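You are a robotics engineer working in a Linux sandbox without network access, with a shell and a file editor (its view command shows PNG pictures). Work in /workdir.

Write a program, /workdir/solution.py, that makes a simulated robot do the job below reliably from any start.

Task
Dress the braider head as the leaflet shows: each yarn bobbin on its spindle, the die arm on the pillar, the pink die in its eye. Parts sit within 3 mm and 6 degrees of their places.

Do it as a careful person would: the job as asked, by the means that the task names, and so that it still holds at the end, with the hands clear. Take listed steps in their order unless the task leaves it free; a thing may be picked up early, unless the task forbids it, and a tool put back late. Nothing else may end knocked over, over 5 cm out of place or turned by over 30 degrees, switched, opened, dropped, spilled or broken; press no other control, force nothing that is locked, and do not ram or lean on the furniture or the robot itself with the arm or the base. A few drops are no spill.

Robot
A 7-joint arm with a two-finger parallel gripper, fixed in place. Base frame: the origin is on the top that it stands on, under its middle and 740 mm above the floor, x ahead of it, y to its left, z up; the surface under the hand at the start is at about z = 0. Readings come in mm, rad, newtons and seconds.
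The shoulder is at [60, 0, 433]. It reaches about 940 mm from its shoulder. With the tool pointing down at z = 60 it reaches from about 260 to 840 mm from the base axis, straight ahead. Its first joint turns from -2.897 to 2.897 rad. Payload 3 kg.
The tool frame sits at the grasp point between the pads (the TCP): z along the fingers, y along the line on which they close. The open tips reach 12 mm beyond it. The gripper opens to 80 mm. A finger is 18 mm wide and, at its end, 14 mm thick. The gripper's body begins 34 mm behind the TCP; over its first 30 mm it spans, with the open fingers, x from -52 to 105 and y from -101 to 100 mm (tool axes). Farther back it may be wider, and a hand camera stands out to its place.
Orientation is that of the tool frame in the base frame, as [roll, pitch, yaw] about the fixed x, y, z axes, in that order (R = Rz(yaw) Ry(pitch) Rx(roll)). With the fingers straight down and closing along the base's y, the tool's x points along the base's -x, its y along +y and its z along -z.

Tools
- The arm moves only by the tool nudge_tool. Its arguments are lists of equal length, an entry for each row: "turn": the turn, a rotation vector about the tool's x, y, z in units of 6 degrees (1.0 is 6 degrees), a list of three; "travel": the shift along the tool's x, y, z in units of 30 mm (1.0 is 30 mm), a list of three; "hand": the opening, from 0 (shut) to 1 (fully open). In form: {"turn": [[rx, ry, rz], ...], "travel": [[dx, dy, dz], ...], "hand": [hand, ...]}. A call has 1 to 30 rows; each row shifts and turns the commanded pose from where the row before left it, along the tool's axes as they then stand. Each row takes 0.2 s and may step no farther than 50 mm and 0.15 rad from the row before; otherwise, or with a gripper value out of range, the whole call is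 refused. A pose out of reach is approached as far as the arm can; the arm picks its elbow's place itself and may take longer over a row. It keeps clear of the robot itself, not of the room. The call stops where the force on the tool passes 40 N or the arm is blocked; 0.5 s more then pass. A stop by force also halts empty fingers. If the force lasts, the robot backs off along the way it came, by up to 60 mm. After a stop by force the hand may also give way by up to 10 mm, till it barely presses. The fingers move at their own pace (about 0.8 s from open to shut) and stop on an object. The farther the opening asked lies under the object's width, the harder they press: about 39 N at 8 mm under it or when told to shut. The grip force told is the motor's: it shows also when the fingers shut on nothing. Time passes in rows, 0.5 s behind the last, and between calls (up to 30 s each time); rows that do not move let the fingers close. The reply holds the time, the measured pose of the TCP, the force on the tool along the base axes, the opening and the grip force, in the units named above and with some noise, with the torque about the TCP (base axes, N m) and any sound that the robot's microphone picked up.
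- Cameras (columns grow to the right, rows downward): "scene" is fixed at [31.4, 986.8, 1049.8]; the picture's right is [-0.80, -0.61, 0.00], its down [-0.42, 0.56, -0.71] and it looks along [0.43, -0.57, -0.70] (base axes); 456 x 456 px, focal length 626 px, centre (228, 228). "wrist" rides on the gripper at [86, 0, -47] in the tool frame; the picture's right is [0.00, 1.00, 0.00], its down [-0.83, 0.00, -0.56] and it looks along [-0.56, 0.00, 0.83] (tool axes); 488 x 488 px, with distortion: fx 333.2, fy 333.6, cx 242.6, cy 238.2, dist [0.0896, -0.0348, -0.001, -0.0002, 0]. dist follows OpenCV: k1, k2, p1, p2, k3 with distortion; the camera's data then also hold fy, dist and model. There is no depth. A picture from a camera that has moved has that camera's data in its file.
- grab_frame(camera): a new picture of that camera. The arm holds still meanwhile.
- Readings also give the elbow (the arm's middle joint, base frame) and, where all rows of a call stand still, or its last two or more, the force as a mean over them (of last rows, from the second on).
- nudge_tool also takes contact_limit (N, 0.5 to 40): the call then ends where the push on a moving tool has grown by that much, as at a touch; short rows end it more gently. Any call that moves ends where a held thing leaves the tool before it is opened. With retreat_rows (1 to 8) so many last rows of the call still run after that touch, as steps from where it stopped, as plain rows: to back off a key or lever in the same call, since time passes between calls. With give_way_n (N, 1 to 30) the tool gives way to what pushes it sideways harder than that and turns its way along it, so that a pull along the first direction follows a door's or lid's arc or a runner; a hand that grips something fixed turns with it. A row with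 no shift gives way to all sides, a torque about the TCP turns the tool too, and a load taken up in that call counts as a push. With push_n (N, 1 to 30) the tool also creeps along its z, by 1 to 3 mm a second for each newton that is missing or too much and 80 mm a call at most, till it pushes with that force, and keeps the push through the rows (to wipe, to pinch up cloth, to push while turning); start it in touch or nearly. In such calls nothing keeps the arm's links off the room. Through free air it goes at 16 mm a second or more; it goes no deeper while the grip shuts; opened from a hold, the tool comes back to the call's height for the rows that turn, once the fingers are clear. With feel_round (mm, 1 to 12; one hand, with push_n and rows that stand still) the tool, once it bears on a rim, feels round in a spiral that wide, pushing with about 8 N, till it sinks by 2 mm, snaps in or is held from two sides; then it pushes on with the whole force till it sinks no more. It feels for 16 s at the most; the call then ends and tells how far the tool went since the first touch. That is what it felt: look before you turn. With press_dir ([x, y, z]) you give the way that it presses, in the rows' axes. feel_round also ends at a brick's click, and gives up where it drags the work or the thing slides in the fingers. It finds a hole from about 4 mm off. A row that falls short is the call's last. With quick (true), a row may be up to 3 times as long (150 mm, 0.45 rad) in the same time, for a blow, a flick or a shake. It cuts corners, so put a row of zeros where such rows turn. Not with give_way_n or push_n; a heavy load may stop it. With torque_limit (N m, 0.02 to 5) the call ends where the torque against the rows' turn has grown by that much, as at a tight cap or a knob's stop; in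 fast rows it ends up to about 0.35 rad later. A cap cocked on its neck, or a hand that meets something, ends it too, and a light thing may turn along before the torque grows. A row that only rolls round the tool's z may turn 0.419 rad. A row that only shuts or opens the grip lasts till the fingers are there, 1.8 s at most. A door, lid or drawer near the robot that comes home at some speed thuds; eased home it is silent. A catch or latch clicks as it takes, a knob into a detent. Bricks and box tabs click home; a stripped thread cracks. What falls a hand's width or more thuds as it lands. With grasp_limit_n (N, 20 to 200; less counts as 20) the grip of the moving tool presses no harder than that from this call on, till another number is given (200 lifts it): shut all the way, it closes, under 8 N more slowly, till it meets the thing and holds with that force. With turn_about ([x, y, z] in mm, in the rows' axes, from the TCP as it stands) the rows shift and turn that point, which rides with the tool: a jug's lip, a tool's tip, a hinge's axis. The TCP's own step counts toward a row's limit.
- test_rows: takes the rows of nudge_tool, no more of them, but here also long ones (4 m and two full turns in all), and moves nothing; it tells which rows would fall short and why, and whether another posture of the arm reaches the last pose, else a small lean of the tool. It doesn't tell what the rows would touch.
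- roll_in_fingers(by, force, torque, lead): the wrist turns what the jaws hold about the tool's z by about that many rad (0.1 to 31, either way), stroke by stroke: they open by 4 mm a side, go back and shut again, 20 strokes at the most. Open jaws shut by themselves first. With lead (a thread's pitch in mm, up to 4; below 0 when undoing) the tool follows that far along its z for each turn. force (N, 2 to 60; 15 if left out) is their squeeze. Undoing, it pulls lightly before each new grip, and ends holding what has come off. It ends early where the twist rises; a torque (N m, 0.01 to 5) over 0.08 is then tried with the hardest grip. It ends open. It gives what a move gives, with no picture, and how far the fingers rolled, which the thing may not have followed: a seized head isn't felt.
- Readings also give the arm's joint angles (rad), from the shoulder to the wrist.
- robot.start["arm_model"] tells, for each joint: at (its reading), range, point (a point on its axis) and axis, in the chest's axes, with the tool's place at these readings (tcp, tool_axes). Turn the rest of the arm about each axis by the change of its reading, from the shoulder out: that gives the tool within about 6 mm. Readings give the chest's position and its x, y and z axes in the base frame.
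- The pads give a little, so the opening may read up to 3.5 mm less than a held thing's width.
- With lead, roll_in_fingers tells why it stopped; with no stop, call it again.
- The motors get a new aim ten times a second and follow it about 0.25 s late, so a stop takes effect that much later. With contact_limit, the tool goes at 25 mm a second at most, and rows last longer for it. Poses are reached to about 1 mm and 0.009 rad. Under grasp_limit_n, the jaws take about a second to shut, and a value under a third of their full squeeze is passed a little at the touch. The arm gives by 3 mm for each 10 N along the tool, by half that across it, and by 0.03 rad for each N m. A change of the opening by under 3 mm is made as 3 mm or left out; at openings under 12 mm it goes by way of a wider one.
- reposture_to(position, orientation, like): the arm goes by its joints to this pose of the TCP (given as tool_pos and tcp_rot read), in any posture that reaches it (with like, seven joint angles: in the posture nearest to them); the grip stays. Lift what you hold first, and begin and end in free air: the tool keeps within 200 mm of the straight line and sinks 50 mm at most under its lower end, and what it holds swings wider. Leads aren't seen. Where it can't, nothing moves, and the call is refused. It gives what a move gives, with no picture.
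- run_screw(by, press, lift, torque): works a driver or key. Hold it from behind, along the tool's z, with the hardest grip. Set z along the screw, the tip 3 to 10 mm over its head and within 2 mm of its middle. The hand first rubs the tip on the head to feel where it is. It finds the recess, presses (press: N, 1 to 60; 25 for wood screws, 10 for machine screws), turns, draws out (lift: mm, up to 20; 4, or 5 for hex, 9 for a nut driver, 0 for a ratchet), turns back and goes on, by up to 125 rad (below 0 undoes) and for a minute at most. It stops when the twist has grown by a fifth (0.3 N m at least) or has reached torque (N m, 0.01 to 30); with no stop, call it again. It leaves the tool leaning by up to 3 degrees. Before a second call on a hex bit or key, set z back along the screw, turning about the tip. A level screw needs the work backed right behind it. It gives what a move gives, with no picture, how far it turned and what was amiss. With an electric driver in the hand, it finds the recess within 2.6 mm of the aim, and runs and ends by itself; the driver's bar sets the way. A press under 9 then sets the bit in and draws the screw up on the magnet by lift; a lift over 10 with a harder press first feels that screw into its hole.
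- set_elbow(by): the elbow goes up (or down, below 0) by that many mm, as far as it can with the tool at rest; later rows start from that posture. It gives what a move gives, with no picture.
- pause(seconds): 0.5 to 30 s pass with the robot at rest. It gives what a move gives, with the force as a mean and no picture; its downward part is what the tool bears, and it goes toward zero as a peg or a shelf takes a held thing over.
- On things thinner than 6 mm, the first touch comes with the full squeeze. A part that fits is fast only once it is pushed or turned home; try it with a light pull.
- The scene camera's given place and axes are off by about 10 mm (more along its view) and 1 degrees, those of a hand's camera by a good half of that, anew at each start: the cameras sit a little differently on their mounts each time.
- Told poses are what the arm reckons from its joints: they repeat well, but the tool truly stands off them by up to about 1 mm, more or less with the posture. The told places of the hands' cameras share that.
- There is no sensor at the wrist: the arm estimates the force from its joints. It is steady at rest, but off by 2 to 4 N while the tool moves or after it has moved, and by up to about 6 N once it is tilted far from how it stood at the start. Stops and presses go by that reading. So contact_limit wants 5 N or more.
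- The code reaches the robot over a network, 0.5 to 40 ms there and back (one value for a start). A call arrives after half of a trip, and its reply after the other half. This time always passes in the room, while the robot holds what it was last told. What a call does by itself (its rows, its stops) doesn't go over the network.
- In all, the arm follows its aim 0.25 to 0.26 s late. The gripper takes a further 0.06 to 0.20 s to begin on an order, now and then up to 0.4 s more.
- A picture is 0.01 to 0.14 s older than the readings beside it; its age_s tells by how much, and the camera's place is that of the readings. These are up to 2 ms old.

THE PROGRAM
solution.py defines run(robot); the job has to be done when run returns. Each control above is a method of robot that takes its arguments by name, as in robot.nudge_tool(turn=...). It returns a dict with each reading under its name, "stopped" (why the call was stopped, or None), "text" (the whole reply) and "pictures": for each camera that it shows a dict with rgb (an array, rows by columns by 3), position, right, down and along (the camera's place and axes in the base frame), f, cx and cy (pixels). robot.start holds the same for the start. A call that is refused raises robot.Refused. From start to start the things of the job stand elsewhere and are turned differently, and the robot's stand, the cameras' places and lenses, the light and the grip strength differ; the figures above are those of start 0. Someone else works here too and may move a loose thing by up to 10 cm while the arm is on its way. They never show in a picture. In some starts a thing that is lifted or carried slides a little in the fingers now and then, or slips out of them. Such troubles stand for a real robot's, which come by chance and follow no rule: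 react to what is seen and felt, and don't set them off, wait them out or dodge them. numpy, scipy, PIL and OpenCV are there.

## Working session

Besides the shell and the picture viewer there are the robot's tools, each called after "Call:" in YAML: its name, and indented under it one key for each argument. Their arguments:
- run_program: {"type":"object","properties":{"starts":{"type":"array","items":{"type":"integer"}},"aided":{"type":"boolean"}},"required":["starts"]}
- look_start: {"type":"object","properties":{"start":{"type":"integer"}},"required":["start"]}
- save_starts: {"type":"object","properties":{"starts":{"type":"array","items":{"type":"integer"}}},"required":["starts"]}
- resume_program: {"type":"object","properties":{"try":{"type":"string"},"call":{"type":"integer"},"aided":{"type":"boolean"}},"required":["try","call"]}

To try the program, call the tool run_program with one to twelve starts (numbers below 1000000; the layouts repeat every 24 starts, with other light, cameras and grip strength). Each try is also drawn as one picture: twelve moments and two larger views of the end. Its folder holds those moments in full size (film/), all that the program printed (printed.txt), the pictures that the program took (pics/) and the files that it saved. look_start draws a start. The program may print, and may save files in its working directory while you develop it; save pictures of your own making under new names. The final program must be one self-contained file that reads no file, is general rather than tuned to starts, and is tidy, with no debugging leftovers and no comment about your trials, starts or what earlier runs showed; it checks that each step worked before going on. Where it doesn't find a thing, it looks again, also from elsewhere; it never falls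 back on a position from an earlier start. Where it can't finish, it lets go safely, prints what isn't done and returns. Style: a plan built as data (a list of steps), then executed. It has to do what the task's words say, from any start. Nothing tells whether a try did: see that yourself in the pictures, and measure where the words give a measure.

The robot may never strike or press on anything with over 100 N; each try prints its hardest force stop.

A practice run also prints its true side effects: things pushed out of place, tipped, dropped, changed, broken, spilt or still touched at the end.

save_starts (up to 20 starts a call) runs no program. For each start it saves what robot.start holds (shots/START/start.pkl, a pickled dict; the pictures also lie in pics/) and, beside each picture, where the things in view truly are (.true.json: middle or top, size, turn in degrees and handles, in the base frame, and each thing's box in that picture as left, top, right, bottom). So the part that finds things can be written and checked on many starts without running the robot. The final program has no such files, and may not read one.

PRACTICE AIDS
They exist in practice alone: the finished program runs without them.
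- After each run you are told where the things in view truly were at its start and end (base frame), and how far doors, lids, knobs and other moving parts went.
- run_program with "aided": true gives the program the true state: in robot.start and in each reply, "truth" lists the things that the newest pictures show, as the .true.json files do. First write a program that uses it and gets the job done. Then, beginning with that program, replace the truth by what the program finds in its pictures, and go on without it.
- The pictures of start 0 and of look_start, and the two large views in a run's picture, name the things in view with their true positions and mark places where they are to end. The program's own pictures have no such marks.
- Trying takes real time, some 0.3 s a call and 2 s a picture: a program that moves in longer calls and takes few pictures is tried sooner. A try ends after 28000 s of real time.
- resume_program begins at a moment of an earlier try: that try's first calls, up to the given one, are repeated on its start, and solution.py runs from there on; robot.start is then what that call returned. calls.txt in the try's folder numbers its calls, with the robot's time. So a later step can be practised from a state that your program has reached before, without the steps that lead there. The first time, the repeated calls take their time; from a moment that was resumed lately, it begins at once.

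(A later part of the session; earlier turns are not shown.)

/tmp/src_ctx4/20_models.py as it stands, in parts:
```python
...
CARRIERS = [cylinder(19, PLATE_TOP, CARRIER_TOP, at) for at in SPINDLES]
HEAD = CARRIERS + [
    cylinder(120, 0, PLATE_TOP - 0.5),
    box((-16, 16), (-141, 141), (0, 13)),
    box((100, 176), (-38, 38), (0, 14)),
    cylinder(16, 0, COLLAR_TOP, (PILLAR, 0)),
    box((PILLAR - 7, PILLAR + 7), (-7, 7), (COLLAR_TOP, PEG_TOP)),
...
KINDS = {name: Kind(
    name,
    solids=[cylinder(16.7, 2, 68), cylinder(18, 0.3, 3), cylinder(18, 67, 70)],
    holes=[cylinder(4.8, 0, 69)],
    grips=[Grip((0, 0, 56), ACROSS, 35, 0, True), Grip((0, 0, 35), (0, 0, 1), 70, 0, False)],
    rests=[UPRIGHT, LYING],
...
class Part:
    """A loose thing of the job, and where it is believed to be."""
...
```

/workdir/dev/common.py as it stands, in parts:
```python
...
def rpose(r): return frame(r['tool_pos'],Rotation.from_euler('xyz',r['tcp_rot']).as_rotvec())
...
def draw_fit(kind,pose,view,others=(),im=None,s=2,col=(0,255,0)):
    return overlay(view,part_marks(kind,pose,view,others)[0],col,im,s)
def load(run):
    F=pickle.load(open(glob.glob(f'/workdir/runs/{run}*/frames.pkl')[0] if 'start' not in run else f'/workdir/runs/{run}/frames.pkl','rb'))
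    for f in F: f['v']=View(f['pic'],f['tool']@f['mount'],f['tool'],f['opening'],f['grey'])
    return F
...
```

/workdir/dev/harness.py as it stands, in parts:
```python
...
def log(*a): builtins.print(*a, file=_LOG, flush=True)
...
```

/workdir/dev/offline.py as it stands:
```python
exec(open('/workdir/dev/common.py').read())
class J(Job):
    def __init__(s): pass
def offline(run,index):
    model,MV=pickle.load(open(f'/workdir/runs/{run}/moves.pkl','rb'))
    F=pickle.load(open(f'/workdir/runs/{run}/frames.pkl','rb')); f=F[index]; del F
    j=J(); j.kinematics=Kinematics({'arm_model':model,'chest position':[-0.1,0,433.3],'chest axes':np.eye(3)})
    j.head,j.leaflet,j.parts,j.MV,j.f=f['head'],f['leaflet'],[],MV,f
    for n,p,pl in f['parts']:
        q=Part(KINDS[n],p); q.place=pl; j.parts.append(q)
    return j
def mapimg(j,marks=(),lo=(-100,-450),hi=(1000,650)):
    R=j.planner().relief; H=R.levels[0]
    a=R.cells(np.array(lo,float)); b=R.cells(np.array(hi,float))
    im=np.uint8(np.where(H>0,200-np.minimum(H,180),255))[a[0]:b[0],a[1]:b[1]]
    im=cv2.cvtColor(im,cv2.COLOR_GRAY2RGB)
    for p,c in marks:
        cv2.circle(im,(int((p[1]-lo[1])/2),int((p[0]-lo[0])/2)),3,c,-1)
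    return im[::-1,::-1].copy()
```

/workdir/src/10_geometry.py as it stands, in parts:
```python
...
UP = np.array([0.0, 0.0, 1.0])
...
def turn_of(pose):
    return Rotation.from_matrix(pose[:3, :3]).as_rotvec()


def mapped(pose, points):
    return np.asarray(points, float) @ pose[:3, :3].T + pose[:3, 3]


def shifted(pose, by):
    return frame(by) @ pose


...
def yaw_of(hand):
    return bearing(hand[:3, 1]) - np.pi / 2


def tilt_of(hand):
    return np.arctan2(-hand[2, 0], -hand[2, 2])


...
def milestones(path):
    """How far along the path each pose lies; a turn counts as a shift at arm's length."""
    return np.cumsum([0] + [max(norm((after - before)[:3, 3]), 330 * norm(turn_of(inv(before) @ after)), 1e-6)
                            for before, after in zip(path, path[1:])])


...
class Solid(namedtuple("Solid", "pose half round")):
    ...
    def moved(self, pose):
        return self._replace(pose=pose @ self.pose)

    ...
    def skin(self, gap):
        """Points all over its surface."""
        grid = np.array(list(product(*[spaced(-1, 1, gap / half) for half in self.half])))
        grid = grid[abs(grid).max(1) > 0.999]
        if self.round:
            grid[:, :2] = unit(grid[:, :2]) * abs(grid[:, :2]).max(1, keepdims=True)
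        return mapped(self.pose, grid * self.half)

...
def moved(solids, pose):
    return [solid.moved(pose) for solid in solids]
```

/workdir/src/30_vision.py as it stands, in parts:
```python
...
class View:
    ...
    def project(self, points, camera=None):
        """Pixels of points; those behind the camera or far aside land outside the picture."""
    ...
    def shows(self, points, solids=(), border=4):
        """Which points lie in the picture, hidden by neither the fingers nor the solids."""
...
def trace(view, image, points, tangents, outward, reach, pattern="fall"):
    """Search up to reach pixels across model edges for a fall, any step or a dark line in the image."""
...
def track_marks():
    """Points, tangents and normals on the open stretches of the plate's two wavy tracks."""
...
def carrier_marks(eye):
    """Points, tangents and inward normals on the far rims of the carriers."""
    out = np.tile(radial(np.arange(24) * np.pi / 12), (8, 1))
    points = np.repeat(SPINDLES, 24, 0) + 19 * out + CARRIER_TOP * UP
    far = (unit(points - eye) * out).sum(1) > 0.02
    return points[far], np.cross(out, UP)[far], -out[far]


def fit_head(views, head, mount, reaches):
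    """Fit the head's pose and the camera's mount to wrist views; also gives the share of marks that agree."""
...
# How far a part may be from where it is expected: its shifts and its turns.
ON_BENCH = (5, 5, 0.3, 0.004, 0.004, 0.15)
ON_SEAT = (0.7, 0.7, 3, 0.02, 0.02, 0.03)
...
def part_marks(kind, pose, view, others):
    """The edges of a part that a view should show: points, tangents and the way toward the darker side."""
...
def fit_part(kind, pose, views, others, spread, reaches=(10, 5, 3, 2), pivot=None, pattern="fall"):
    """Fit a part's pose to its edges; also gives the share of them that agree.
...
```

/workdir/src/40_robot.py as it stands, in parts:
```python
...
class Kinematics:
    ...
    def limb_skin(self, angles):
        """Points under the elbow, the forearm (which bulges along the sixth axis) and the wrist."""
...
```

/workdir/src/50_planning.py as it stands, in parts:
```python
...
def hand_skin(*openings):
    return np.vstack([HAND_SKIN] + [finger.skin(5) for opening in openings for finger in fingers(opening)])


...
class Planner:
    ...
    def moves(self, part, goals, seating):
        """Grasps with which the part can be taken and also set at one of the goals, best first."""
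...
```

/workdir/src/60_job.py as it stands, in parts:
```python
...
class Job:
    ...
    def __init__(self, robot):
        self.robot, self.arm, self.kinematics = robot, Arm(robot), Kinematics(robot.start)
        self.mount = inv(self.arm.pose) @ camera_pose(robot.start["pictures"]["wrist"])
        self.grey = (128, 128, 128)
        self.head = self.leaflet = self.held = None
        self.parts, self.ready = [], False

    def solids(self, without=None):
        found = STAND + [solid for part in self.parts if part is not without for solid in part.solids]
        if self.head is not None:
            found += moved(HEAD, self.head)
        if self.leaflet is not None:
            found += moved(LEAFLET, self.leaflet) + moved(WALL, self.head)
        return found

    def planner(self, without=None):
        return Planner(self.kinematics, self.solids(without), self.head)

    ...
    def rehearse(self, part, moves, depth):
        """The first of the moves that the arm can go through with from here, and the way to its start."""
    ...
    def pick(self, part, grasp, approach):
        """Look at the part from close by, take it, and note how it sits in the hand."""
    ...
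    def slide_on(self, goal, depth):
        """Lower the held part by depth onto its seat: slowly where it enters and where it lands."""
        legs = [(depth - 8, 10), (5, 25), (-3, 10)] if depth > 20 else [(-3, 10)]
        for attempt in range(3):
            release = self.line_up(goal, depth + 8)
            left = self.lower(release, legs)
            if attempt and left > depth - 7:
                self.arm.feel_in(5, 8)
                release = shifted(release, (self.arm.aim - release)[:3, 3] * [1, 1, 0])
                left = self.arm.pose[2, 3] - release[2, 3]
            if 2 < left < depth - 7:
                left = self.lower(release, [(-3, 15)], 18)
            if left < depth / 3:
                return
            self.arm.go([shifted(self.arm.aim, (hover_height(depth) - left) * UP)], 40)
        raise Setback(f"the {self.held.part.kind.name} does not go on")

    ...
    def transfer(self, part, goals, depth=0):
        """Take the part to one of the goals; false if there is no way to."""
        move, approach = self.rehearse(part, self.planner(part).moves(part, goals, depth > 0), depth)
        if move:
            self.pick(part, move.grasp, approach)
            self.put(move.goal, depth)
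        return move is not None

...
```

View /tmp/a.png

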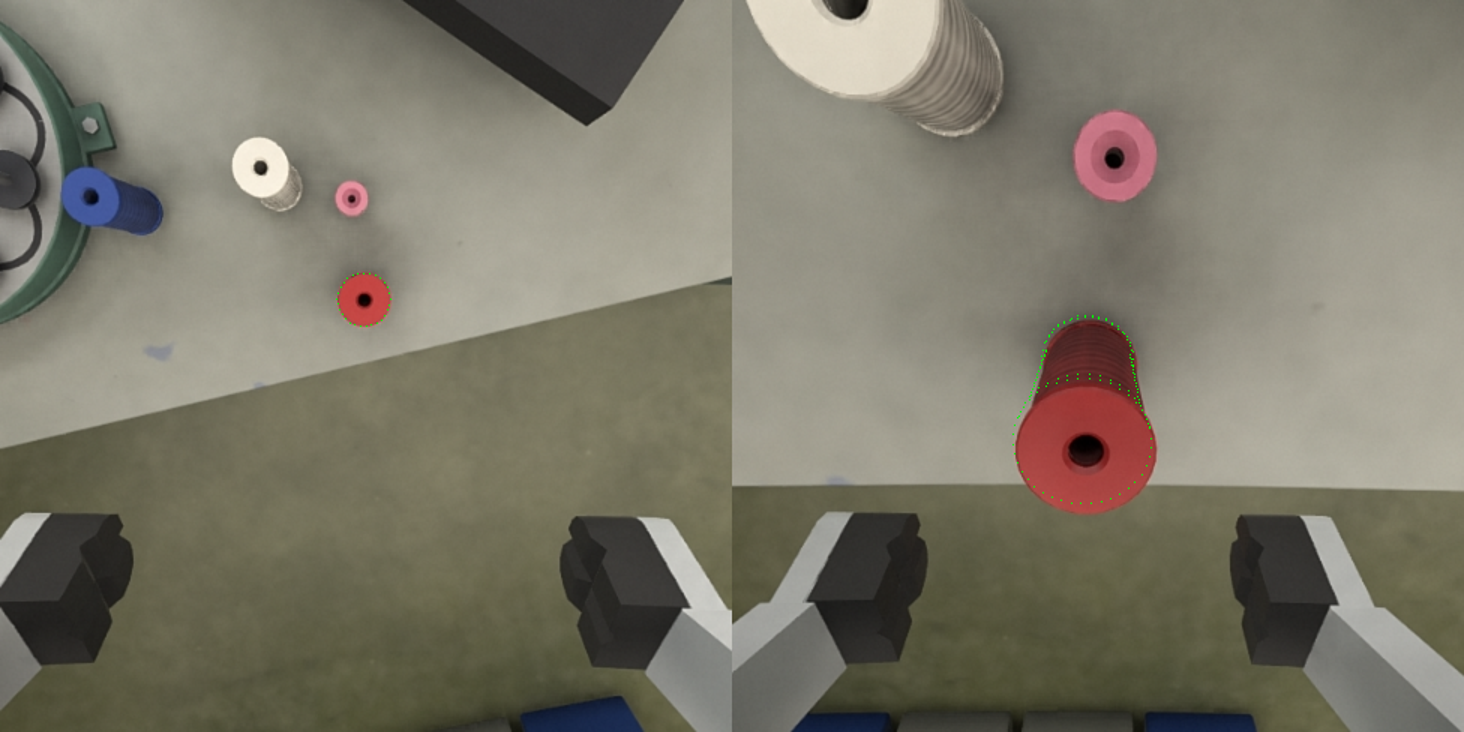

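```bash
cd /workdir; for r in runs/029_* runs/028_* runs/027_*; do echo $r; grep "^head" $r/log.txt; done; sed -n 355,402p <(cat src/10_geometry.py src/20_models.py src/30_vision.py)
```

```text
runs/029_start120
head [409.7 162.2   0.1] -0.03 mount [ 84.1   2.6 -44.4] [-459.7 -457.9 1523.3] q=0.93
head [409.7 162.2   0. ] -90.03 mount [ 84.6   2.1 -44. ] [-461.9 -458.2 1522.9] q=0.83
runs/029_start121
head [ 211.8 -460.3   -0.4] -0.14 mount [ 84.6  -0.7 -36.6] [-474.1 -473.3 1520.5] q=0.93
head [ 211.9 -460.3   -0.1] 179.87 mount [ 85.2  -1.7 -36.6] [-477.  -472.6 1519.7] q=0.85
runs/029_start122
head [ 261.7 -410.6   -0.8] 0.03 mount [ 80.7   0.3 -47. ] [-467.8 -471.2 1521.2] q=0.93
head [ 261.9 -410.5   -0.5] -179.95 mount [ 80.9  -0.8 -47.2] [-470.3 -469.2 1520.6] q=0.83
runs/029_start123
head [ 333.4 -387.1   -1. ] 0.04 mount [ 85.2   0.5 -42.1] [-466.1 -468.5 1518.2] q=0.94
head [ 333.4 -387.1   -1. ] -134.92 mount [ 85.3   0.3 -42.1] [-466.5 -468.5 1518. ] q=0.85
runs/029_start124
head [510.  162.1  -1.1] -0.01 mount [ 79.9  -0.  -34.8] [-475.2 -475.5 1514.9] q=0.94
head [510.  162.1  -0.9] -90.00 mount [ 80.7  -0.2 -34.6] [-477.  -476.8 1514.5] q=0.85
runs/029_start125
head [ 439.4 -281.4   -0.5] -0.04 mount [ 91.7  -1.4 -49.9] [-462.3 -467.3 1522.6] q=0.94
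head [ 439.5 -281.4   -0.3] -135.04 mount [ 91.4  -1.7 -50.4] [-462.1 -465.9 1522.6] q=0.87
runs/029_start126
head [459.1 212.2  -0.7] 0.02 mount [ 85.5  -1.2 -46.1] [-461.  -465.1 1510.9] q=0.88
head [459.2 212.   -0.5] -89.99 mount [ 86.9  -0.6 -46. ] [-462.2 -469.  1510.6] q=0.73
runs/029_start127
head [409.8 261.9  -0.3] -0.11 mount [ 81.9  -0.2 -37.5] [-465.8 -458.8 1521.8] q=0.93
head [409.8 261.9  -0.3] -90.10 mount [ 81.7   0.3 -37.7] [-464.3 -459.  1522.2] q=0.85
runs/029_start128
head [ 403.2 -175.7    2.5] -0.06 mount [ 80.    4.  -49.3] [-459.8 -472.5 1516.1] q=0.93
head [ 403.5 -175.5    2.8] -135.04 mount [ 78.4   4.2 -50.7] [-455.8 -468.7 1516.7] q=0.80
runs/029_start129
head [509.7 -37.6  -0.2] 0.13 mount [ 83.2   1.4 -46.4] [-471.9 -470.  1528.6] q=0.93
head [509.7 -37.6  -0.2] -89.87 mount [ 83.2   1.5 -46.5] [-471.6 -470.1 1528.8] q=0.84
runs/029_start130
head [ 439.4 -210.9   -0.9] -0.02 mount [ 88.5  -3.9 -52.3] [-471.4 -467.6 1509.6] q=0.93
head [ 439.5 -210.9   -0.5] -135.03 mount [ 88.8  -3.9 -52.7] [-471.8 -467.8 1509.4] q=0.84
runs/029_start131
head [509.8 162.2   0.2] 0.15 mount [ 86.3   0.9 -43.2] [-472.1 -478.3 1513.9] q=0.93
head [509.8 162.2   0.2] -89.87 mount [ 86.3   0.9 -43.1] [-472.2 -478.2 1514.1] q=0.84
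runs/028_start106
head [ 439.9 -211.     0.2] -0.02 mount [ 74.7   1.2 -44.3] [-486.7 -461.4 1512.3] q=0.94
head [ 439.8 -210.9    0.2] -134.99 mount [ 74.6   1.5 -44.2] [-486.1 -461.9 1512.4] q=0.86
runs/028_start97
head [ 212.  -460.5   -0.3] 0.03 mount [ 83.5   1.1 -53.5] [-467.5 -465.7 1527.2] q=0.94
head [ 212.  -460.4   -0.2] -179.95 mount [ 84.1   0.5 -53.3] [-469.8 -465.7 1526.7] q=0.85
runs/027_start100
head [510.1 162.3  -0.4] 0.10 mount [ 79.3   0.9 -40.6] [-465.  -472.5 1517.6] q=0.93
head [510.2 162.4   0.1] -89.90 mount [ 79.7   0.3 -40.9] [-466.8 -472.2 1517.1] q=0.85
runs/027_start101
head [ 440.1 -281.8   -0.3] -0.09 mount [ 82.6  -1.2 -38.1] [-467.1 -468.2 1524.3] q=0.93
head [ 440.1 -281.8   -0.3] -135.03 mount [ 83.2  -2.4 -37.6] [-470.9 -467.2 1523.3] q=0.84
runs/027_start102
head [460.  212.3  -0.5] 0.02 mount [ 83.2   2.3 -44.3] [-469.4 -477.4 1509.7] q=0.94
head [460.  212.4  -0.2] -89.99 mount [ 83.6   1.5 -44.4] [-471.4 -476.7 1509.1] q=0.85
runs/027_start103
head [410.  261.9  -0. ] -0.02 mount [ 89.1  -6.2 -55.3] [-464.  -466.3 1526.2] q=0.93
head [410.1 261.8  -0.1] -90.02 mount [ 89.5  -7.  -55.1] [-466.2 -465.9 1525.7] q=0.84
runs/027_start104
head [ 404.4 -175.6    0.1] -0.11 mount [ 88.   -1.8 -45. ] [-464.8 -465.2 1520.6] q=0.94
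head [ 404.5 -175.6    0.5] -135.11 mount [ 88.4  -2.1 -45.3] [-465.9 -465.2 1520.1] q=0.85
runs/027_start105
head [510.7 -37.7  -0.5] 0.02 mount [ 93.6   1.5 -56.4] [-472.4 -466.5 1511.7] q=0.93
head [510.8 -37.7  -0.3] -89.97 mount [ 93.6   0.6 -56.5] [-473.9 -464.8 1511.3] q=0.86
runs/027_start106
head [ 431.  -210.4    0.1] 0.09 mount [ 82.2  -1.6 -41. ] [-485.5 -463.5 1511.9] q=0.46
head [ 430.5 -210.5    0.3] -0.04 mount [ 82.1  -2.9 -40.5] [-486.9 -461.3 1513.1] q=0.45
head [ 431.5 -210.6    0.1] -0.02 mount [ 81.2  -2.5 -41. ] [-486.5 -461.2 1512.4] q=0.46
runs/027_start107
head [509.8 162.2   0.3] 0.04 mount [ 89.5   6.  -52.4] [-470.1 -476.1 1510.9] q=0.93
head [509.8 162.2   0.4] -89.97 mount [ 89.8   6.4 -52.3] [-470.2 -477.2 1510.9] q=0.85
runs/027_start96
head [410.  162.   -0.3] 0.01 mount [ 96.4  -0.1 -57. ] [-467.2 -448.  1524. ] q=0.93
head [410.  162.1  -0.2] -90.00 mount [ 95.7  -0.1 -57.5] [-465.6 -446.3 1524.4] q=0.85
runs/027_start97
head [ 212.  -460.5   -0.4] -0.02 mount [ 83.7   0.5 -53.4] [-469.5 -464.8 1527.8] q=0.94
head [ 212.  -460.4   -0.4] 179.98 mount [ 84.2   0.5 -53.1] [-470.5 -465.8 1527.5] q=0.85
runs/027_start98
head [ 262.3 -410.3    0.1] -0.03 mount [ 86.4  -4.3 -40.2] [-470.3 -466.7 1520.1] q=0.93
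head [ 262.2 -410.2   -0.1] 179.96 mount [ 86.8  -5.3 -39.8] [-472.8 -465.6 1519.6] q=0.84
runs/027_start99
head [ 333.5 -387.5   -0.5] -0.10 mount [ 95.5   6.6 -57.9] [-465.4 -464.6 1519.6] q=0.93
head [ 333.5 -387.5   -0.3] -135.11 mount [ 95.8   5.8 -57.8] [-467.5 -463.7 1518.9] q=0.85
    x, y = np.meshgrid(middle[0] + steps, middle[1] + steps, indexing="ij")
    return np.stack([x, y, np.full_like(x, height)], -1)


Trace = namedtuple("Trace", "pixels normals strength")


def trace(view, image, points, tangents, outward, reach, pattern="fall"):
    """Search up to reach pixels across model edges for a fall, any step or a dark line in the image."""
    pixels = view.project(points)
    normals = unit((view.project(points + 0.3 * tangents) - pixels)[:, ::-1] * [1, -1])
    normals *= np.sign(((view.project(points + 0.3 * outward) - pixels) * normals).sum(1))[:, None]
    offsets = np.arange(-reach - 7, reach + 7.1, 0.5)
    profiles = read_pixels(image, pixels[:, None] + offsets[:, None] * normals[:, None])
    if pattern == "line":
        response = 16 * ndimage.gaussian_filter1d(profiles, 4, order=2, truncate=3.5)
    else:
        response = -4 * ndimage.gaussian_filter1d(profiles, 1.6, order=1)
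    response = np.nan_to_num(abs(response) if pattern == "step" else response)[:, 14:-14]
    peak = response.argmax(1)
    inner = np.clip(peak, 1, response.shape[1] - 2)
    before, at, after = (response[np.arange(len(peak)), inner + side] for side in (-1, 0, 1))
    offset = 0.5 * (inner + np.clip((before - after) / np.minimum(2 * (before - 2 * at + after), -1e-9), -1, 1))
    return Trace(pixels + (offset - reach)[:, None] * normals, normals, np.where(peak == inner, at, 0))


def adjust(misses, values, spread, tolerance):
    """Robust least squares on misses(values) in pixels; spread tells how far from zero each value may be."""
    for _ in range(3):
        miss = misses(values)
        slopes = np.column_stack([(misses(values + step) - miss) * 100 for step in np.diag(spread / 100)])
        weighted = slopes.T / (1 + (miss / tolerance) ** 2) / (1 + tolerance) ** 2
        values = values - spread * np.linalg.solve(weighted @ slopes + np.eye(len(values)),
                                                   weighted @ miss + values / spread)
    return values


# ---------------------------------------------------------------- finding the head

# How far the head (shifts, yaw) and the wrist camera (shifts, turns) may be from where they are expected.
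HEAD_SPREAD = (15, 15, 1, 0.1)
MOUNT_SPREAD = (8, 8, 8, 0.02, 0.02, 0.02)


def spot_head(view, middle, reach):
    """The best match for a ring of eight dark carriers on a pale plate: its pose and a score."""
    cell = 2.5
    grid = level_grid(middle, reach + RING, cell, CARRIER_TOP)
```

```bash
cd /workdir; python3 - <<'P'
exec(open('/workdir/dev/offline.py').read())
F=load('029_start128')
j=offline('029_start128',17)
f=F[17]; v=f['v']
print({k:(x if k!='rgb' else 0) for k,x in f['pic'].items()})
print(f['grey'])
name,p0,p1,q=f['fits'][0]
k=KINDS[name]
part=[p for p in j.parts if p.kind is k][0]
oth=j.solids(part)
for reaches in [(16,),(16,8),(16,8,4),(16,8,4,3),(16,16,8,4,3,2)]:
    p,q=fit_part(k,p0,[v],oth,ON_BENCH,reaches); print(reaches,p[:3,3],q,len(part_marks(k,p,v,oth)[0]),len(part_marks(k,p,v,[])[0]))
p,q=fit_part(k,p0,[v],oth,(5,5,3,.004,.004,.15),(16,8,4,3)); print(p[:3,3],q)
im=draw_fit(k,p1,v,oth,s=4)
cv2.imwrite('/tmp/a.png',im[700:1500,600:1300,::-1])
P
```

```text
{'position': array([261.8, 104. , 186.7]), 'right': array([-0.71,  0.71,  0.  ]), 'down': array([0.67, 0.67, 0.31]), 'along': array([ 0.22,  0.22, -0.95]), 'f': 333.2, 'cx': 242.6, 'cy': 238.2, 'fy': 333.6, 'dist': array([ 0.09, -0.03, -0.  , -0.  ,  0.  ]), 'model': 'radial', 'age_s': 0.111, 'rgb': 0}
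[166.69 164.42 157.85]
(16,) [311.15 153.83   0.1 ] 0.6592592592592592 133 133
(16, 8) [311.23 153.92   0.14] 0.5939849624060151 133 133
(16, 8, 4) [311.42 154.11   0.15] 0.022556390977443608 136 136
(16, 8, 4, 3) [311.56 154.23   0.1 ] 0.014705882352941176 133 133
(16, 16, 8, 4, 3, 2) [311.74 154.39   0.04] 0.48148148148148145 136 136
[310.64 153.37   2.93] 0.8421052631578947
```

View /tmp/a.png

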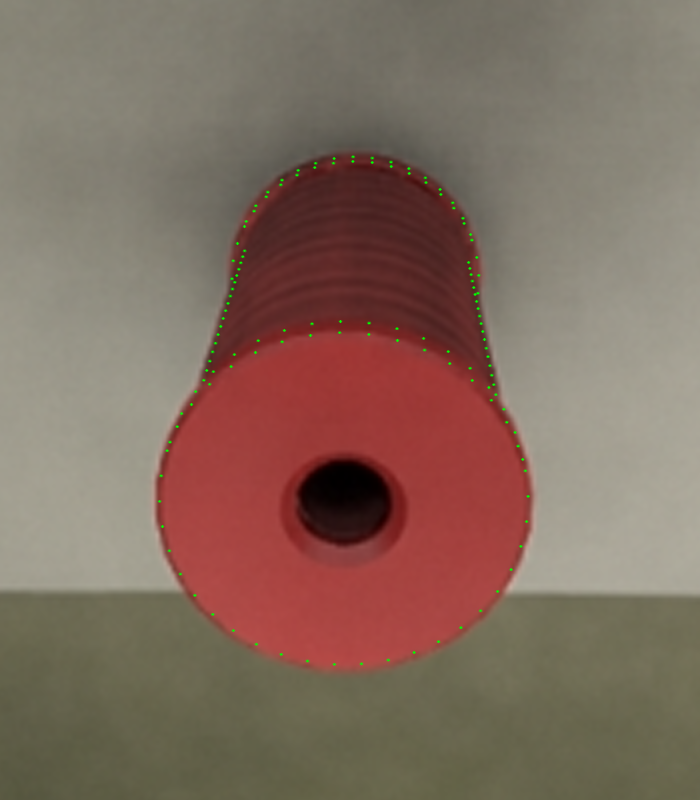

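```bash
cd /workdir; cat > /tmp/cal.py <<'P'
exec(open('/workdir/dev/offline.py').read())
def percheck(views,head,mount):
    out=[]
    for view in views:
        view.camera=view.tool@mount; R=[]
        for (marks,tangents,normals),pattern,least in ((track_marks(),"line",0.03),(carrier_marks(mapped(inv(head),view.eye)),"fall",0.08)):
            shown=view.shows(mapped(head,marks),moved(HEAD[len(CARRIERS):],head))
            if shown.any():
                P=mapped(head,marks[shown])
                hit=trace(view,view.rgb.mean(2),P,tangents[shown]@head[:3,:3].T,normals[shown]@head[:3,:3].T,4,pattern)
                g=hit.strength>least
                R.append(((view.project(P)-hit.pixels)*hit.normals).sum(1)[g])
        R=np.concatenate(R); out.append(f'{np.median(abs(R)):.2f}')
    return out
run=sys.argv[1]
F=load(run)
idx=list(range(7))+[9,10,11,12]
V=[F[i]['v'] for i in idx]
g=F[13]['grey']
for v in V: v.rgb=v.raw/np.float32(g)
head,mount=F[13]['head'],F[13]['mount']
print(head[:3,3],mount[:3,3],percheck(V,head,mount))
for sz in (1,0.3,0.1,0.03):
    HEAD_SPREAD=(15,15,sz,0.1)
    h=shifted(head,-head[2,3]*UP); m=F[0]['mount']
    h,m,q=fit_head(V[:7],h,m,(14,10,6,4,3,2)); a=(h[:3,3].copy(),m[:3,3].copy(),round(q,2))
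    h=shifted(h,-h[2,3]*UP)
    h,m,q=fit_head(V,h,m,(5,3,2,2))
    print(sz,a,h[:3,3],m[:3,3],turn_of(m)*1000,round(q,2),percheck(V,h,m))
for v in V: print(v.tool[:3,3],np.degrees(yaw_of(v.tool)).round(),np.degrees(tilt_of(v.tool)).round())
P
python3 /tmp/cal.py 029_start128; python3 /tmp/cal.py 027_start104; python3 /tmp/cal.py 029_start126
```

```text
[ 403.52 -175.49    2.82] [ 78.37   4.16 -50.72] ['0.24', '0.12', '0.15', '0.36', '0.31', '0.22', '0.61', '0.36', '0.29', '0.96', '0.73']
1 (array([ 403.23, -175.7 ,    2.46]), array([ 79.96,   3.97, -49.3 ]), np.float64(0.93)) [ 403.51 -175.5     2.82] [ 78.34   4.16 -50.72] [-455.78 -468.68 1516.71] 0.8 ['0.24', '0.12', '0.15', '0.36', '0.32', '0.22', '0.61', '0.34', '0.30', '0.97', '0.72']
0.3 (array([ 402.91, -175.6 ,    0.48]), array([ 79.55,   4.11, -47.31]), np.float64(0.9)) [ 403.24 -175.44    0.59] [ 78.55   3.44 -47.95] [-459.36 -469.51 1516.69] 0.79 ['0.25', '0.14', '0.13', '0.47', '0.60', '0.46', '0.61', '0.66', '0.95', '0.74', '0.51']
0.1 (array([ 402.84, -175.57,    0.06]), array([ 79.44,   4.12, -46.9 ]), np.float64(0.89)) [ 403.22 -175.42    0.07] [ 78.71   3.35 -47.27] [-460.37 -470.15 1516.47] 0.78 ['0.26', '0.16', '0.11', '0.59', '0.66', '0.55', '0.63', '0.67', '1.05', '0.71', '0.50']
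0.03 (array([ 402.83, -175.56,    0.01]), array([ 79.42,   4.12, -46.86]), np.float64(0.88)) [ 403.22 -175.42    0.01] [ 78.74   3.33 -47.19] [-460.52 -470.22 1516.43] 0.77 ['0.26', '0.16', '0.11', '0.60', '0.67', '0.57', '0.63', '0.67', '1.06', '0.69', '0.49']
[ 456.5 -194.1  334.6] -26.0 -25.0
[495.4 -80.  335. ] -27.0 -25.0
[ 375.5 -311.3  334.5] -27.0 -25.0
[ 485.4 -211.5  334.8] -202.0 -0.0
[ 448.  -101.2  335.4] 58.0 -34.0
[ 389.9 -337.7  334.9] -232.0 0.0
[472.2 -47.3 334.8] 83.0 -25.0
[ 427.7 -191.   199.7] -217.0 0.0
[ 396.6 -244.4  200.2] 83.0 12.0
[ 407.8 -180.8  199.7] -27.0 -12.0
[ 414.7 -149.5  200. ] -117.0 0.0
[ 404.47 -175.6     0.48] [ 88.43  -2.06 -45.27] ['0.13', '0.18', '0.16', '0.13', '0.14', '0.28', '0.20', '0.27', '0.30', '0.27', '0.27']
1 (array([ 404.42, -175.58,    0.06]), array([ 88.03,  -1.77, -45.04]), np.float64(0.94)) [ 404.47 -175.6     0.48] [ 88.42  -2.06 -45.27] [-465.93 -465.14 1520.13] 0.85 ['0.13', '0.18', '0.16', '0.13', '0.14', '0.29', '0.20', '0.27', '0.30', '0.27', '0.27']
0.3 (array([ 404.42, -175.58,    0.02]), array([ 88.02,  -1.76, -45.  ]), np.float64(0.94)) [ 404.44 -175.59    0.19] [ 88.53  -2.08 -44.89] [-466.43 -465.53 1520.19] 0.85 ['0.13', '0.18', '0.15', '0.15', '0.15', '0.27', '0.18', '0.29', '0.37', '0.27', '0.26']
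0.1 (array([ 404.41, -175.58,    0.  ]), array([ 88.02,  -1.75, -44.98]), np.float64(0.94)) [ 404.42 -175.59    0.03] [ 88.58  -2.09 -44.69] [-466.69 -465.72 1520.25] 0.85 ['0.14', '0.18', '0.15', '0.16', '0.18', '0.25', '0.18', '0.29', '0.40', '0.27', '0.26']
0.03 (array([ 404.42, -175.58,    0.  ]), array([ 88.02,  -1.76, -44.98]), np.float64(0.93)) [ 404.41 -175.59    0.  ] [ 88.59  -2.09 -44.65] [-466.73 -465.74 1520.25] 0.85 ['0.14', '0.18', '0.15', '0.16', '0.18', '0.25', '0.18', '0.29', '0.41', '0.27', '0.27']
[ 456.9 -197.3  334.6] -26.0 -25.0
[505.  -79.4 334.5] -27.0 -25.0
[ 387.5 -311.7  335.2] -27.0 -25.0
[ 495.1 -210.   334.8] -202.0 0.0
[ 456.7 -100.2  334.8] 58.0 -34.0
[ 417.7 -319.4  334.9] -217.0 -0.0
[480.9 -46.3 334.8] 83.0 -25.0
[ 449.9 -211.6  200.3] -217.0 12.0
[ 395.5 -233.2  200.2] 83.0 12.0
[ 419.  -181.2  199.7] -27.0 -12.0
[ 414.5 -159.6  199.7] -117.0 0.0
[459.24 212.01  -0.48] [ 86.9   -0.64 -45.99] ['0.20', '0.12', '0.15', '0.88', '0.18', '0.58', '0.20', '0.84', '1.15', '1.13', '0.53']
1 (array([459.12, 212.21,  -0.68]), array([ 85.51,  -1.23, -46.13]), np.float64(0.88)) [459.23 211.98  -0.56] [ 86.88  -0.45 -45.91] [-461.88 -469.3  1510.66] 0.72 ['0.22', '0.13', '0.15', '0.85', '0.17', '0.60', '0.22', '0.90', '1.11', '1.04', '0.55']
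0.3 (array([459.18, 212.26,  -0.14]), array([ 85.66,  -1.3 , -46.65]), np.float64(0.87)) [459.26 212.02  -0.11] [ 86.85  -0.49 -46.46] [-461.52 -468.86 1510.67] 0.73 ['0.21', '0.12', '0.14', '0.94', '0.20', '0.61', '0.21', '0.91', '1.12', '1.05', '0.50']
0.1 (array([459.19, 212.27,  -0.02]), array([ 85.71,  -1.31, -46.76]), np.float64(0.87)) [459.27 212.04  -0.01] [ 87.01  -0.52 -46.51] [-461.87 -469.09 1510.58] 0.73 ['0.20', '0.12', '0.14', '0.97', '0.22', '0.61', '0.20', '0.90', '1.12', '1.03', '0.46']
0.03 (array([459.19, 212.27,  -0.  ]), array([ 85.71,  -1.31, -46.77]), np.float64(0.87)) [459.27 212.04  -0.  ] [ 87.08  -0.5  -46.5 ] [-461.98 -469.24 1510.56] 0.73 ['0.20', '0.13', '0.15', '0.96', '0.22', '0.61', '0.20', '0.92', '1.14', '1.03', '0.45']
[508.  233.7 334.8] 27.0 -25.0
[436.3 348.8 334.7] 28.0 -25.0
[558.5 118.6 334.5] 28.0 -25.0
[391.7 277.7 335.4] -42.0 0.0
[435.6 245.9 334.8] -232.0 -25.0
[585.9 137.9 334.9] -162.0 -0.0
[452.8 326.5 335.3] -162.0 -12.0
[480.5 217.4 199.6] -162.0 -0.0
[464.7 190.6 200. ] -252.0 0.0
[439.  203.3 199.9] 28.0 -0.0
[450.5 232.3 199.8] -62.0 -0.0
```

```bash
cd /workdir; cat > /tmp/cal2.py <<'P'
exec(open('/workdir/dev/offline.py').read())
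import re,collections
out=[]
for run in sys.argv[2:]:
    run=run.split('/')[-1]
    F=load(run)
    L=open(f'/workdir/runs/{run}/log.txt').read().split('\n')
    # calibration frames
    heads=[i for i,l in enumerate(L) if l.startswith('head')]
    if len(heads)!=2: continue
    pics=lambda a,b:[int(l.split()[1]) for l in L[a:b] if l.startswith('  picture')]
    first=pics(0,heads[0])[-7:]; low=pics(heads[0],heads[1])[-4:]
    V=[F[i]['v'] for i in first+low]; ref=F[low[-1]+1]; g=ref['grey']
    for v in V: v.rgb=v.raw/np.float32(g)
    picks=[]
    for i,l in enumerate(L):
        if l.startswith('  moves'):
            for m in L[i+1:i+12]:
                if m.startswith('  moves') or 'SETBACK' in m: break
                if m.startswith('  picture'): picks.append(int(m.split()[1])); break
    picks=[i for i in sorted(set(picks)) if F[i].get('fits') and not F[i]['held']][:14]
    for sz in (1,0.2):
        HEAD_SPREAD=(15,15,sz,0.1)
        h=shifted(ref['head'],-ref['head'][2,3]*UP)
        h,m,q=fit_head(V,h,ref['mount'],(5,3,2,2))
        for i in picks:
            f=F[i]; v=f['v']; v.camera=v.tool@m
            name,p0,p1,q0=f['fits'][0]; k=KINDS[name]
            j=J(); j.head,j.leaflet=h,f['leaflet']; j.parts=[Part(KINDS[n],p) for n,p,_ in f['parts']]
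            part=min(j.parts,key=lambda p:norm(p.middle-Part(k,p0).middle)); oth=j.solids(part)
            for bz in (0.3,0.7,1.5):
                p,q=fit_part(k,p0,[v],oth,(5,5,bz,.004,.004,.15),(16,8,4,3))
                out.append((run,i,name,sz,bz,q,(p-p0)[2,3],Part(k,p).middle,q0))
    del F,V
pickle.dump(out,open(sys.argv[1],'wb'))
P
nproc; time python3 /tmp/cal2.py /tmp/o1.pkl runs/029_* runs/028_* runs/027_*
python3 - <<'P'
import pickle,numpy as np
np.set_printoptions(precision=2,suppress=True,linewidth=170)
O=pickle.load(open('/tmp/o1.pkl','rb'))
real={(o[0],o[1]) for o in O if o[5]>0.5}
for name in ('red bobbin','blue bobbin','white bobbin','die arm','die'):
    for sz in (1,0.2):
        for bz in (0.3,0.7,1.5):
            S=[o for o in O if o[2]==name and o[3]==sz and o[4]==bz and (o[0],o[1]) in real]
            q=np.array([o[5] for o in S]); z=np.array([o[6] for o in S])
            print(name,sz,bz,len(S),'q',np.percentile(q,[0,5,25,50]),'dz',np.percentile(z,[0,5,50,95,100]))
P
```

```text
2
red bobbin 1 0.3 58 q [0.01 0.04 0.8  0.84] dz [-0.2  -0.13 -0.03  0.1   0.15]
red bobbin 1 0.7 58 q [0.5  0.65 0.81 0.84] dz [-0.63 -0.53 -0.16  0.32  0.64]
red bobbin 1 1.5 58 q [0.76 0.79 0.83 0.84] dz [-1.19 -1.05 -0.28  2.17  2.23]
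red bobbin 0.2 0.3 58 q [0.77 0.81 0.83 0.84] dz [-0.17 -0.11 -0.06  0.05  0.12]
red bobbin 0.2 0.7 58 q [0.74 0.81 0.83 0.84] dz [-0.44 -0.37 -0.16  0.19  0.31]
red bobbin 0.2 1.5 58 q [0.75 0.81 0.83 0.84] dz [-0.77 -0.59 -0.21  0.28  0.47]
blue bobbin 1 0.3 52 q [0.65 0.73 0.79 0.82] dz [-0.21 -0.16 -0.06  0.05  0.2 ]
blue bobbin 1 0.7 52 q [0.6  0.73 0.8  0.83] dz [-1.11 -0.69 -0.3   0.26  0.65]
blue bobbin 1 1.5 52 q [0.75 0.78 0.8  0.83] dz [-1.38 -1.24 -0.43  0.7   1.87]
blue bobbin 0.2 0.3 52 q [0.74 0.77 0.8  0.83] dz [-0.28 -0.19 -0.06  0.02  0.06]
blue bobbin 0.2 0.7 52 q [0.76 0.78 0.81 0.84] dz [-0.47 -0.44 -0.21  0.04  0.18]
blue bobbin 0.2 1.5 52 q [0.77 0.78 0.8  0.84] dz [-0.74 -0.68 -0.32  0.06  0.26]
white bobbin 1 0.3 105 q [0.51 0.53 0.59 0.68] dz [-0.4  -0.18 -0.05  0.05  0.13]
white bobbin 1 0.7 105 q [0.49 0.54 0.61 0.67] dz [-0.87 -0.59 -0.23  0.09  0.22]
white bobbin 1 1.5 105 q [0.5  0.56 0.6  0.66] dz [-1.51 -1.13 -0.44  0.07  0.28]
white bobbin 0.2 0.3 105 q [0.49 0.53 0.6  0.68] dz [-0.33 -0.14 -0.05  0.01  0.31]
white bobbin 0.2 0.7 105 q [0.49 0.54 0.61 0.67] dz [-0.49 -0.41 -0.18  0.01  0.42]
white bobbin 0.2 1.5 105 q [0.5  0.55 0.6  0.67] dz [-0.97 -0.74 -0.33  0.02  0.4 ]
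die arm 1 0.3 35 q [0.8  0.81 0.88 0.91] dz [-0.68 -0.47 -0.27  0.07  0.15]
die arm 1 0.7 35 q [0.8  0.81 0.88 0.93] dz [-1.04 -0.86 -0.52  0.05  0.15]
die arm 1 1.5 35 q [0.8  0.81 0.88 0.93] dz [-1.66 -1.19 -0.68  0.02  0.14]
die arm 0.2 0.3 35 q [0.8  0.81 0.88 0.92] dz [-0.41 -0.35 -0.22  0.06  0.11]
die arm 0.2 0.7 35 q [0.79 0.8  0.88 0.93] dz [-0.76 -0.74 -0.37  0.04  0.09]
die arm 0.2 1.5 35 q [0.8  0.8  0.89 0.93] dz [-1.47 -1.13 -0.51  0.05  0.09]
die 1 0.3 24 q [0.81 0.82 0.88 0.91] dz [-0.11 -0.1  -0.05 -0.04 -0.04]
die 1 0.7 24 q [0.81 0.84 0.88 0.91] dz [-0.52 -0.46 -0.24 -0.19 -0.18]
die 1 1.5 24 q [0.84 0.86 0.89 0.92] dz [-1.37 -1.18 -0.75 -0.59 -0.57]
die 0.2 0.3 24 q [0.81 0.84 0.88 0.91] dz [-0.1  -0.08 -0.05 -0.03 -0.03]
die 0.2 0.7 24 q [0.82 0.84 0.88 0.91] dz [-0.45 -0.36 -0.24 -0.15 -0.15]
die 0.2 1.5 24 q [0.84 0.86 0.89 0.92] dz [-0.99 -0.91 -0.72 -0.47 -0.43]
real	1m38.609s
user	1m36.899s
sys	0m1.702s
```

```bash
cd /workdir; cp -r src /tmp/src_ctx6; python3 - <<'P'
import re
def sub(path,a,b):
    s=open(path).read(); assert s.count(a)==1,(a,s.count(a)); open(path,'w').write(s.replace(a,b))
sub('src/30_vision.py','HEAD_SPREAD = (15, 15, 1, 0.1)','HEAD_SPREAD = (15, 15, 0.2, 0.1)')
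sub('src/30_vision.py','ON_BENCH = (5, 5, 0.3,','ON_BENCH = (5, 5, 0.5,')
sub('src/60_job.py','legs = [(depth - 8, 10), (5, 25), (-3, 10)] if depth > 20 else [(-3, 10)]','legs = [(depth - 8, 10), (5, 25), (-3, 6)] if depth > 20 else [(4, 10), (-3, 6)]')
sub('src/60_job.py','self.parts, self.ready = [], False','self.parts, self.failed_grasps, self.ready = [], [], False')
sub('src/60_job.py','''        """Take the part to one of the goals; false if there is no way to."""
        move, approach = self.rehearse(part, self.planner(part).moves(part, goals, depth > 0), depth)
        if move:
            self.pick(part, move.grasp, approach)
''','''        """Take the part to one of the goals, shunning grasps like those that failed; false if there is no way to."""
        def cost(move):
            return move.cost + sum(milestones([tool, move.grasp.tool])[-1] < 100 for tool in self.failed_grasps)

        move, approach = self.rehearse(part, sorted(self.planner(part).moves(part, goals, depth > 0), key=cost), depth)
        if move:
            self.failed_grasps.append(move.grasp.tool)
            self.pick(part, move.grasp, approach)
            self.failed_grasps.pop()
''')
P
awk 'length>120' src/*.py; dev/build.sh
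python3 - <<'P'
exec(open('/workdir/dev/offline.py').read())
j=offline('029_start120',39)
for n,(k,kw,r) in enumerate(j.MV):
    if r['stopped'] and '40 N' in r['stopped']:
        print(r); T=rpose(r)
        held=min(j.parts,key=lambda p:norm(p.middle-[638,104,35]))
        S=np.vstack([s.skin(3) for s in j.solids(held) if s.half.max()<200])
        from scipy.spatial import cKDTree
        t=cKDTree(S)
        H=mapped(T,hand_skin(35)); d,i=t.query(H); print('hand',d.min(),H[d.argmin()])
        Lb=j.kinematics.limb_skin(np.array([r['joint angles']]))[0]; d,i=t.query(Lb); print('limb',d.min()); print(j.kinematics.limits)
P
```

```text
1682 solution.py
{'joint angles': [0.253, 0.368, 0.073, 2.855, 0.305, -0.089, 0.805], 'tool_pos': [376.9, 80.8, 102.2], 'tcp_rot': [3.138, 0.002, 2.353], 'stopped': 'stopped in row 7: the force on the tool passed its limit at 40 N (the readings are from after the stop); the commanded pose is now the measured one', 'elbow': [243.1, 53.2, 697.9]}
hand 9.355261796367767 [401.32  30.47 145.24]
limb 16.73657964303028
[[-2.86 -1.73 -2.86  0.1  -2.86 -0.58 -3.65]
 [ 2.86  1.73  2.86  3.04  2.86  3.12  2.08]]
```

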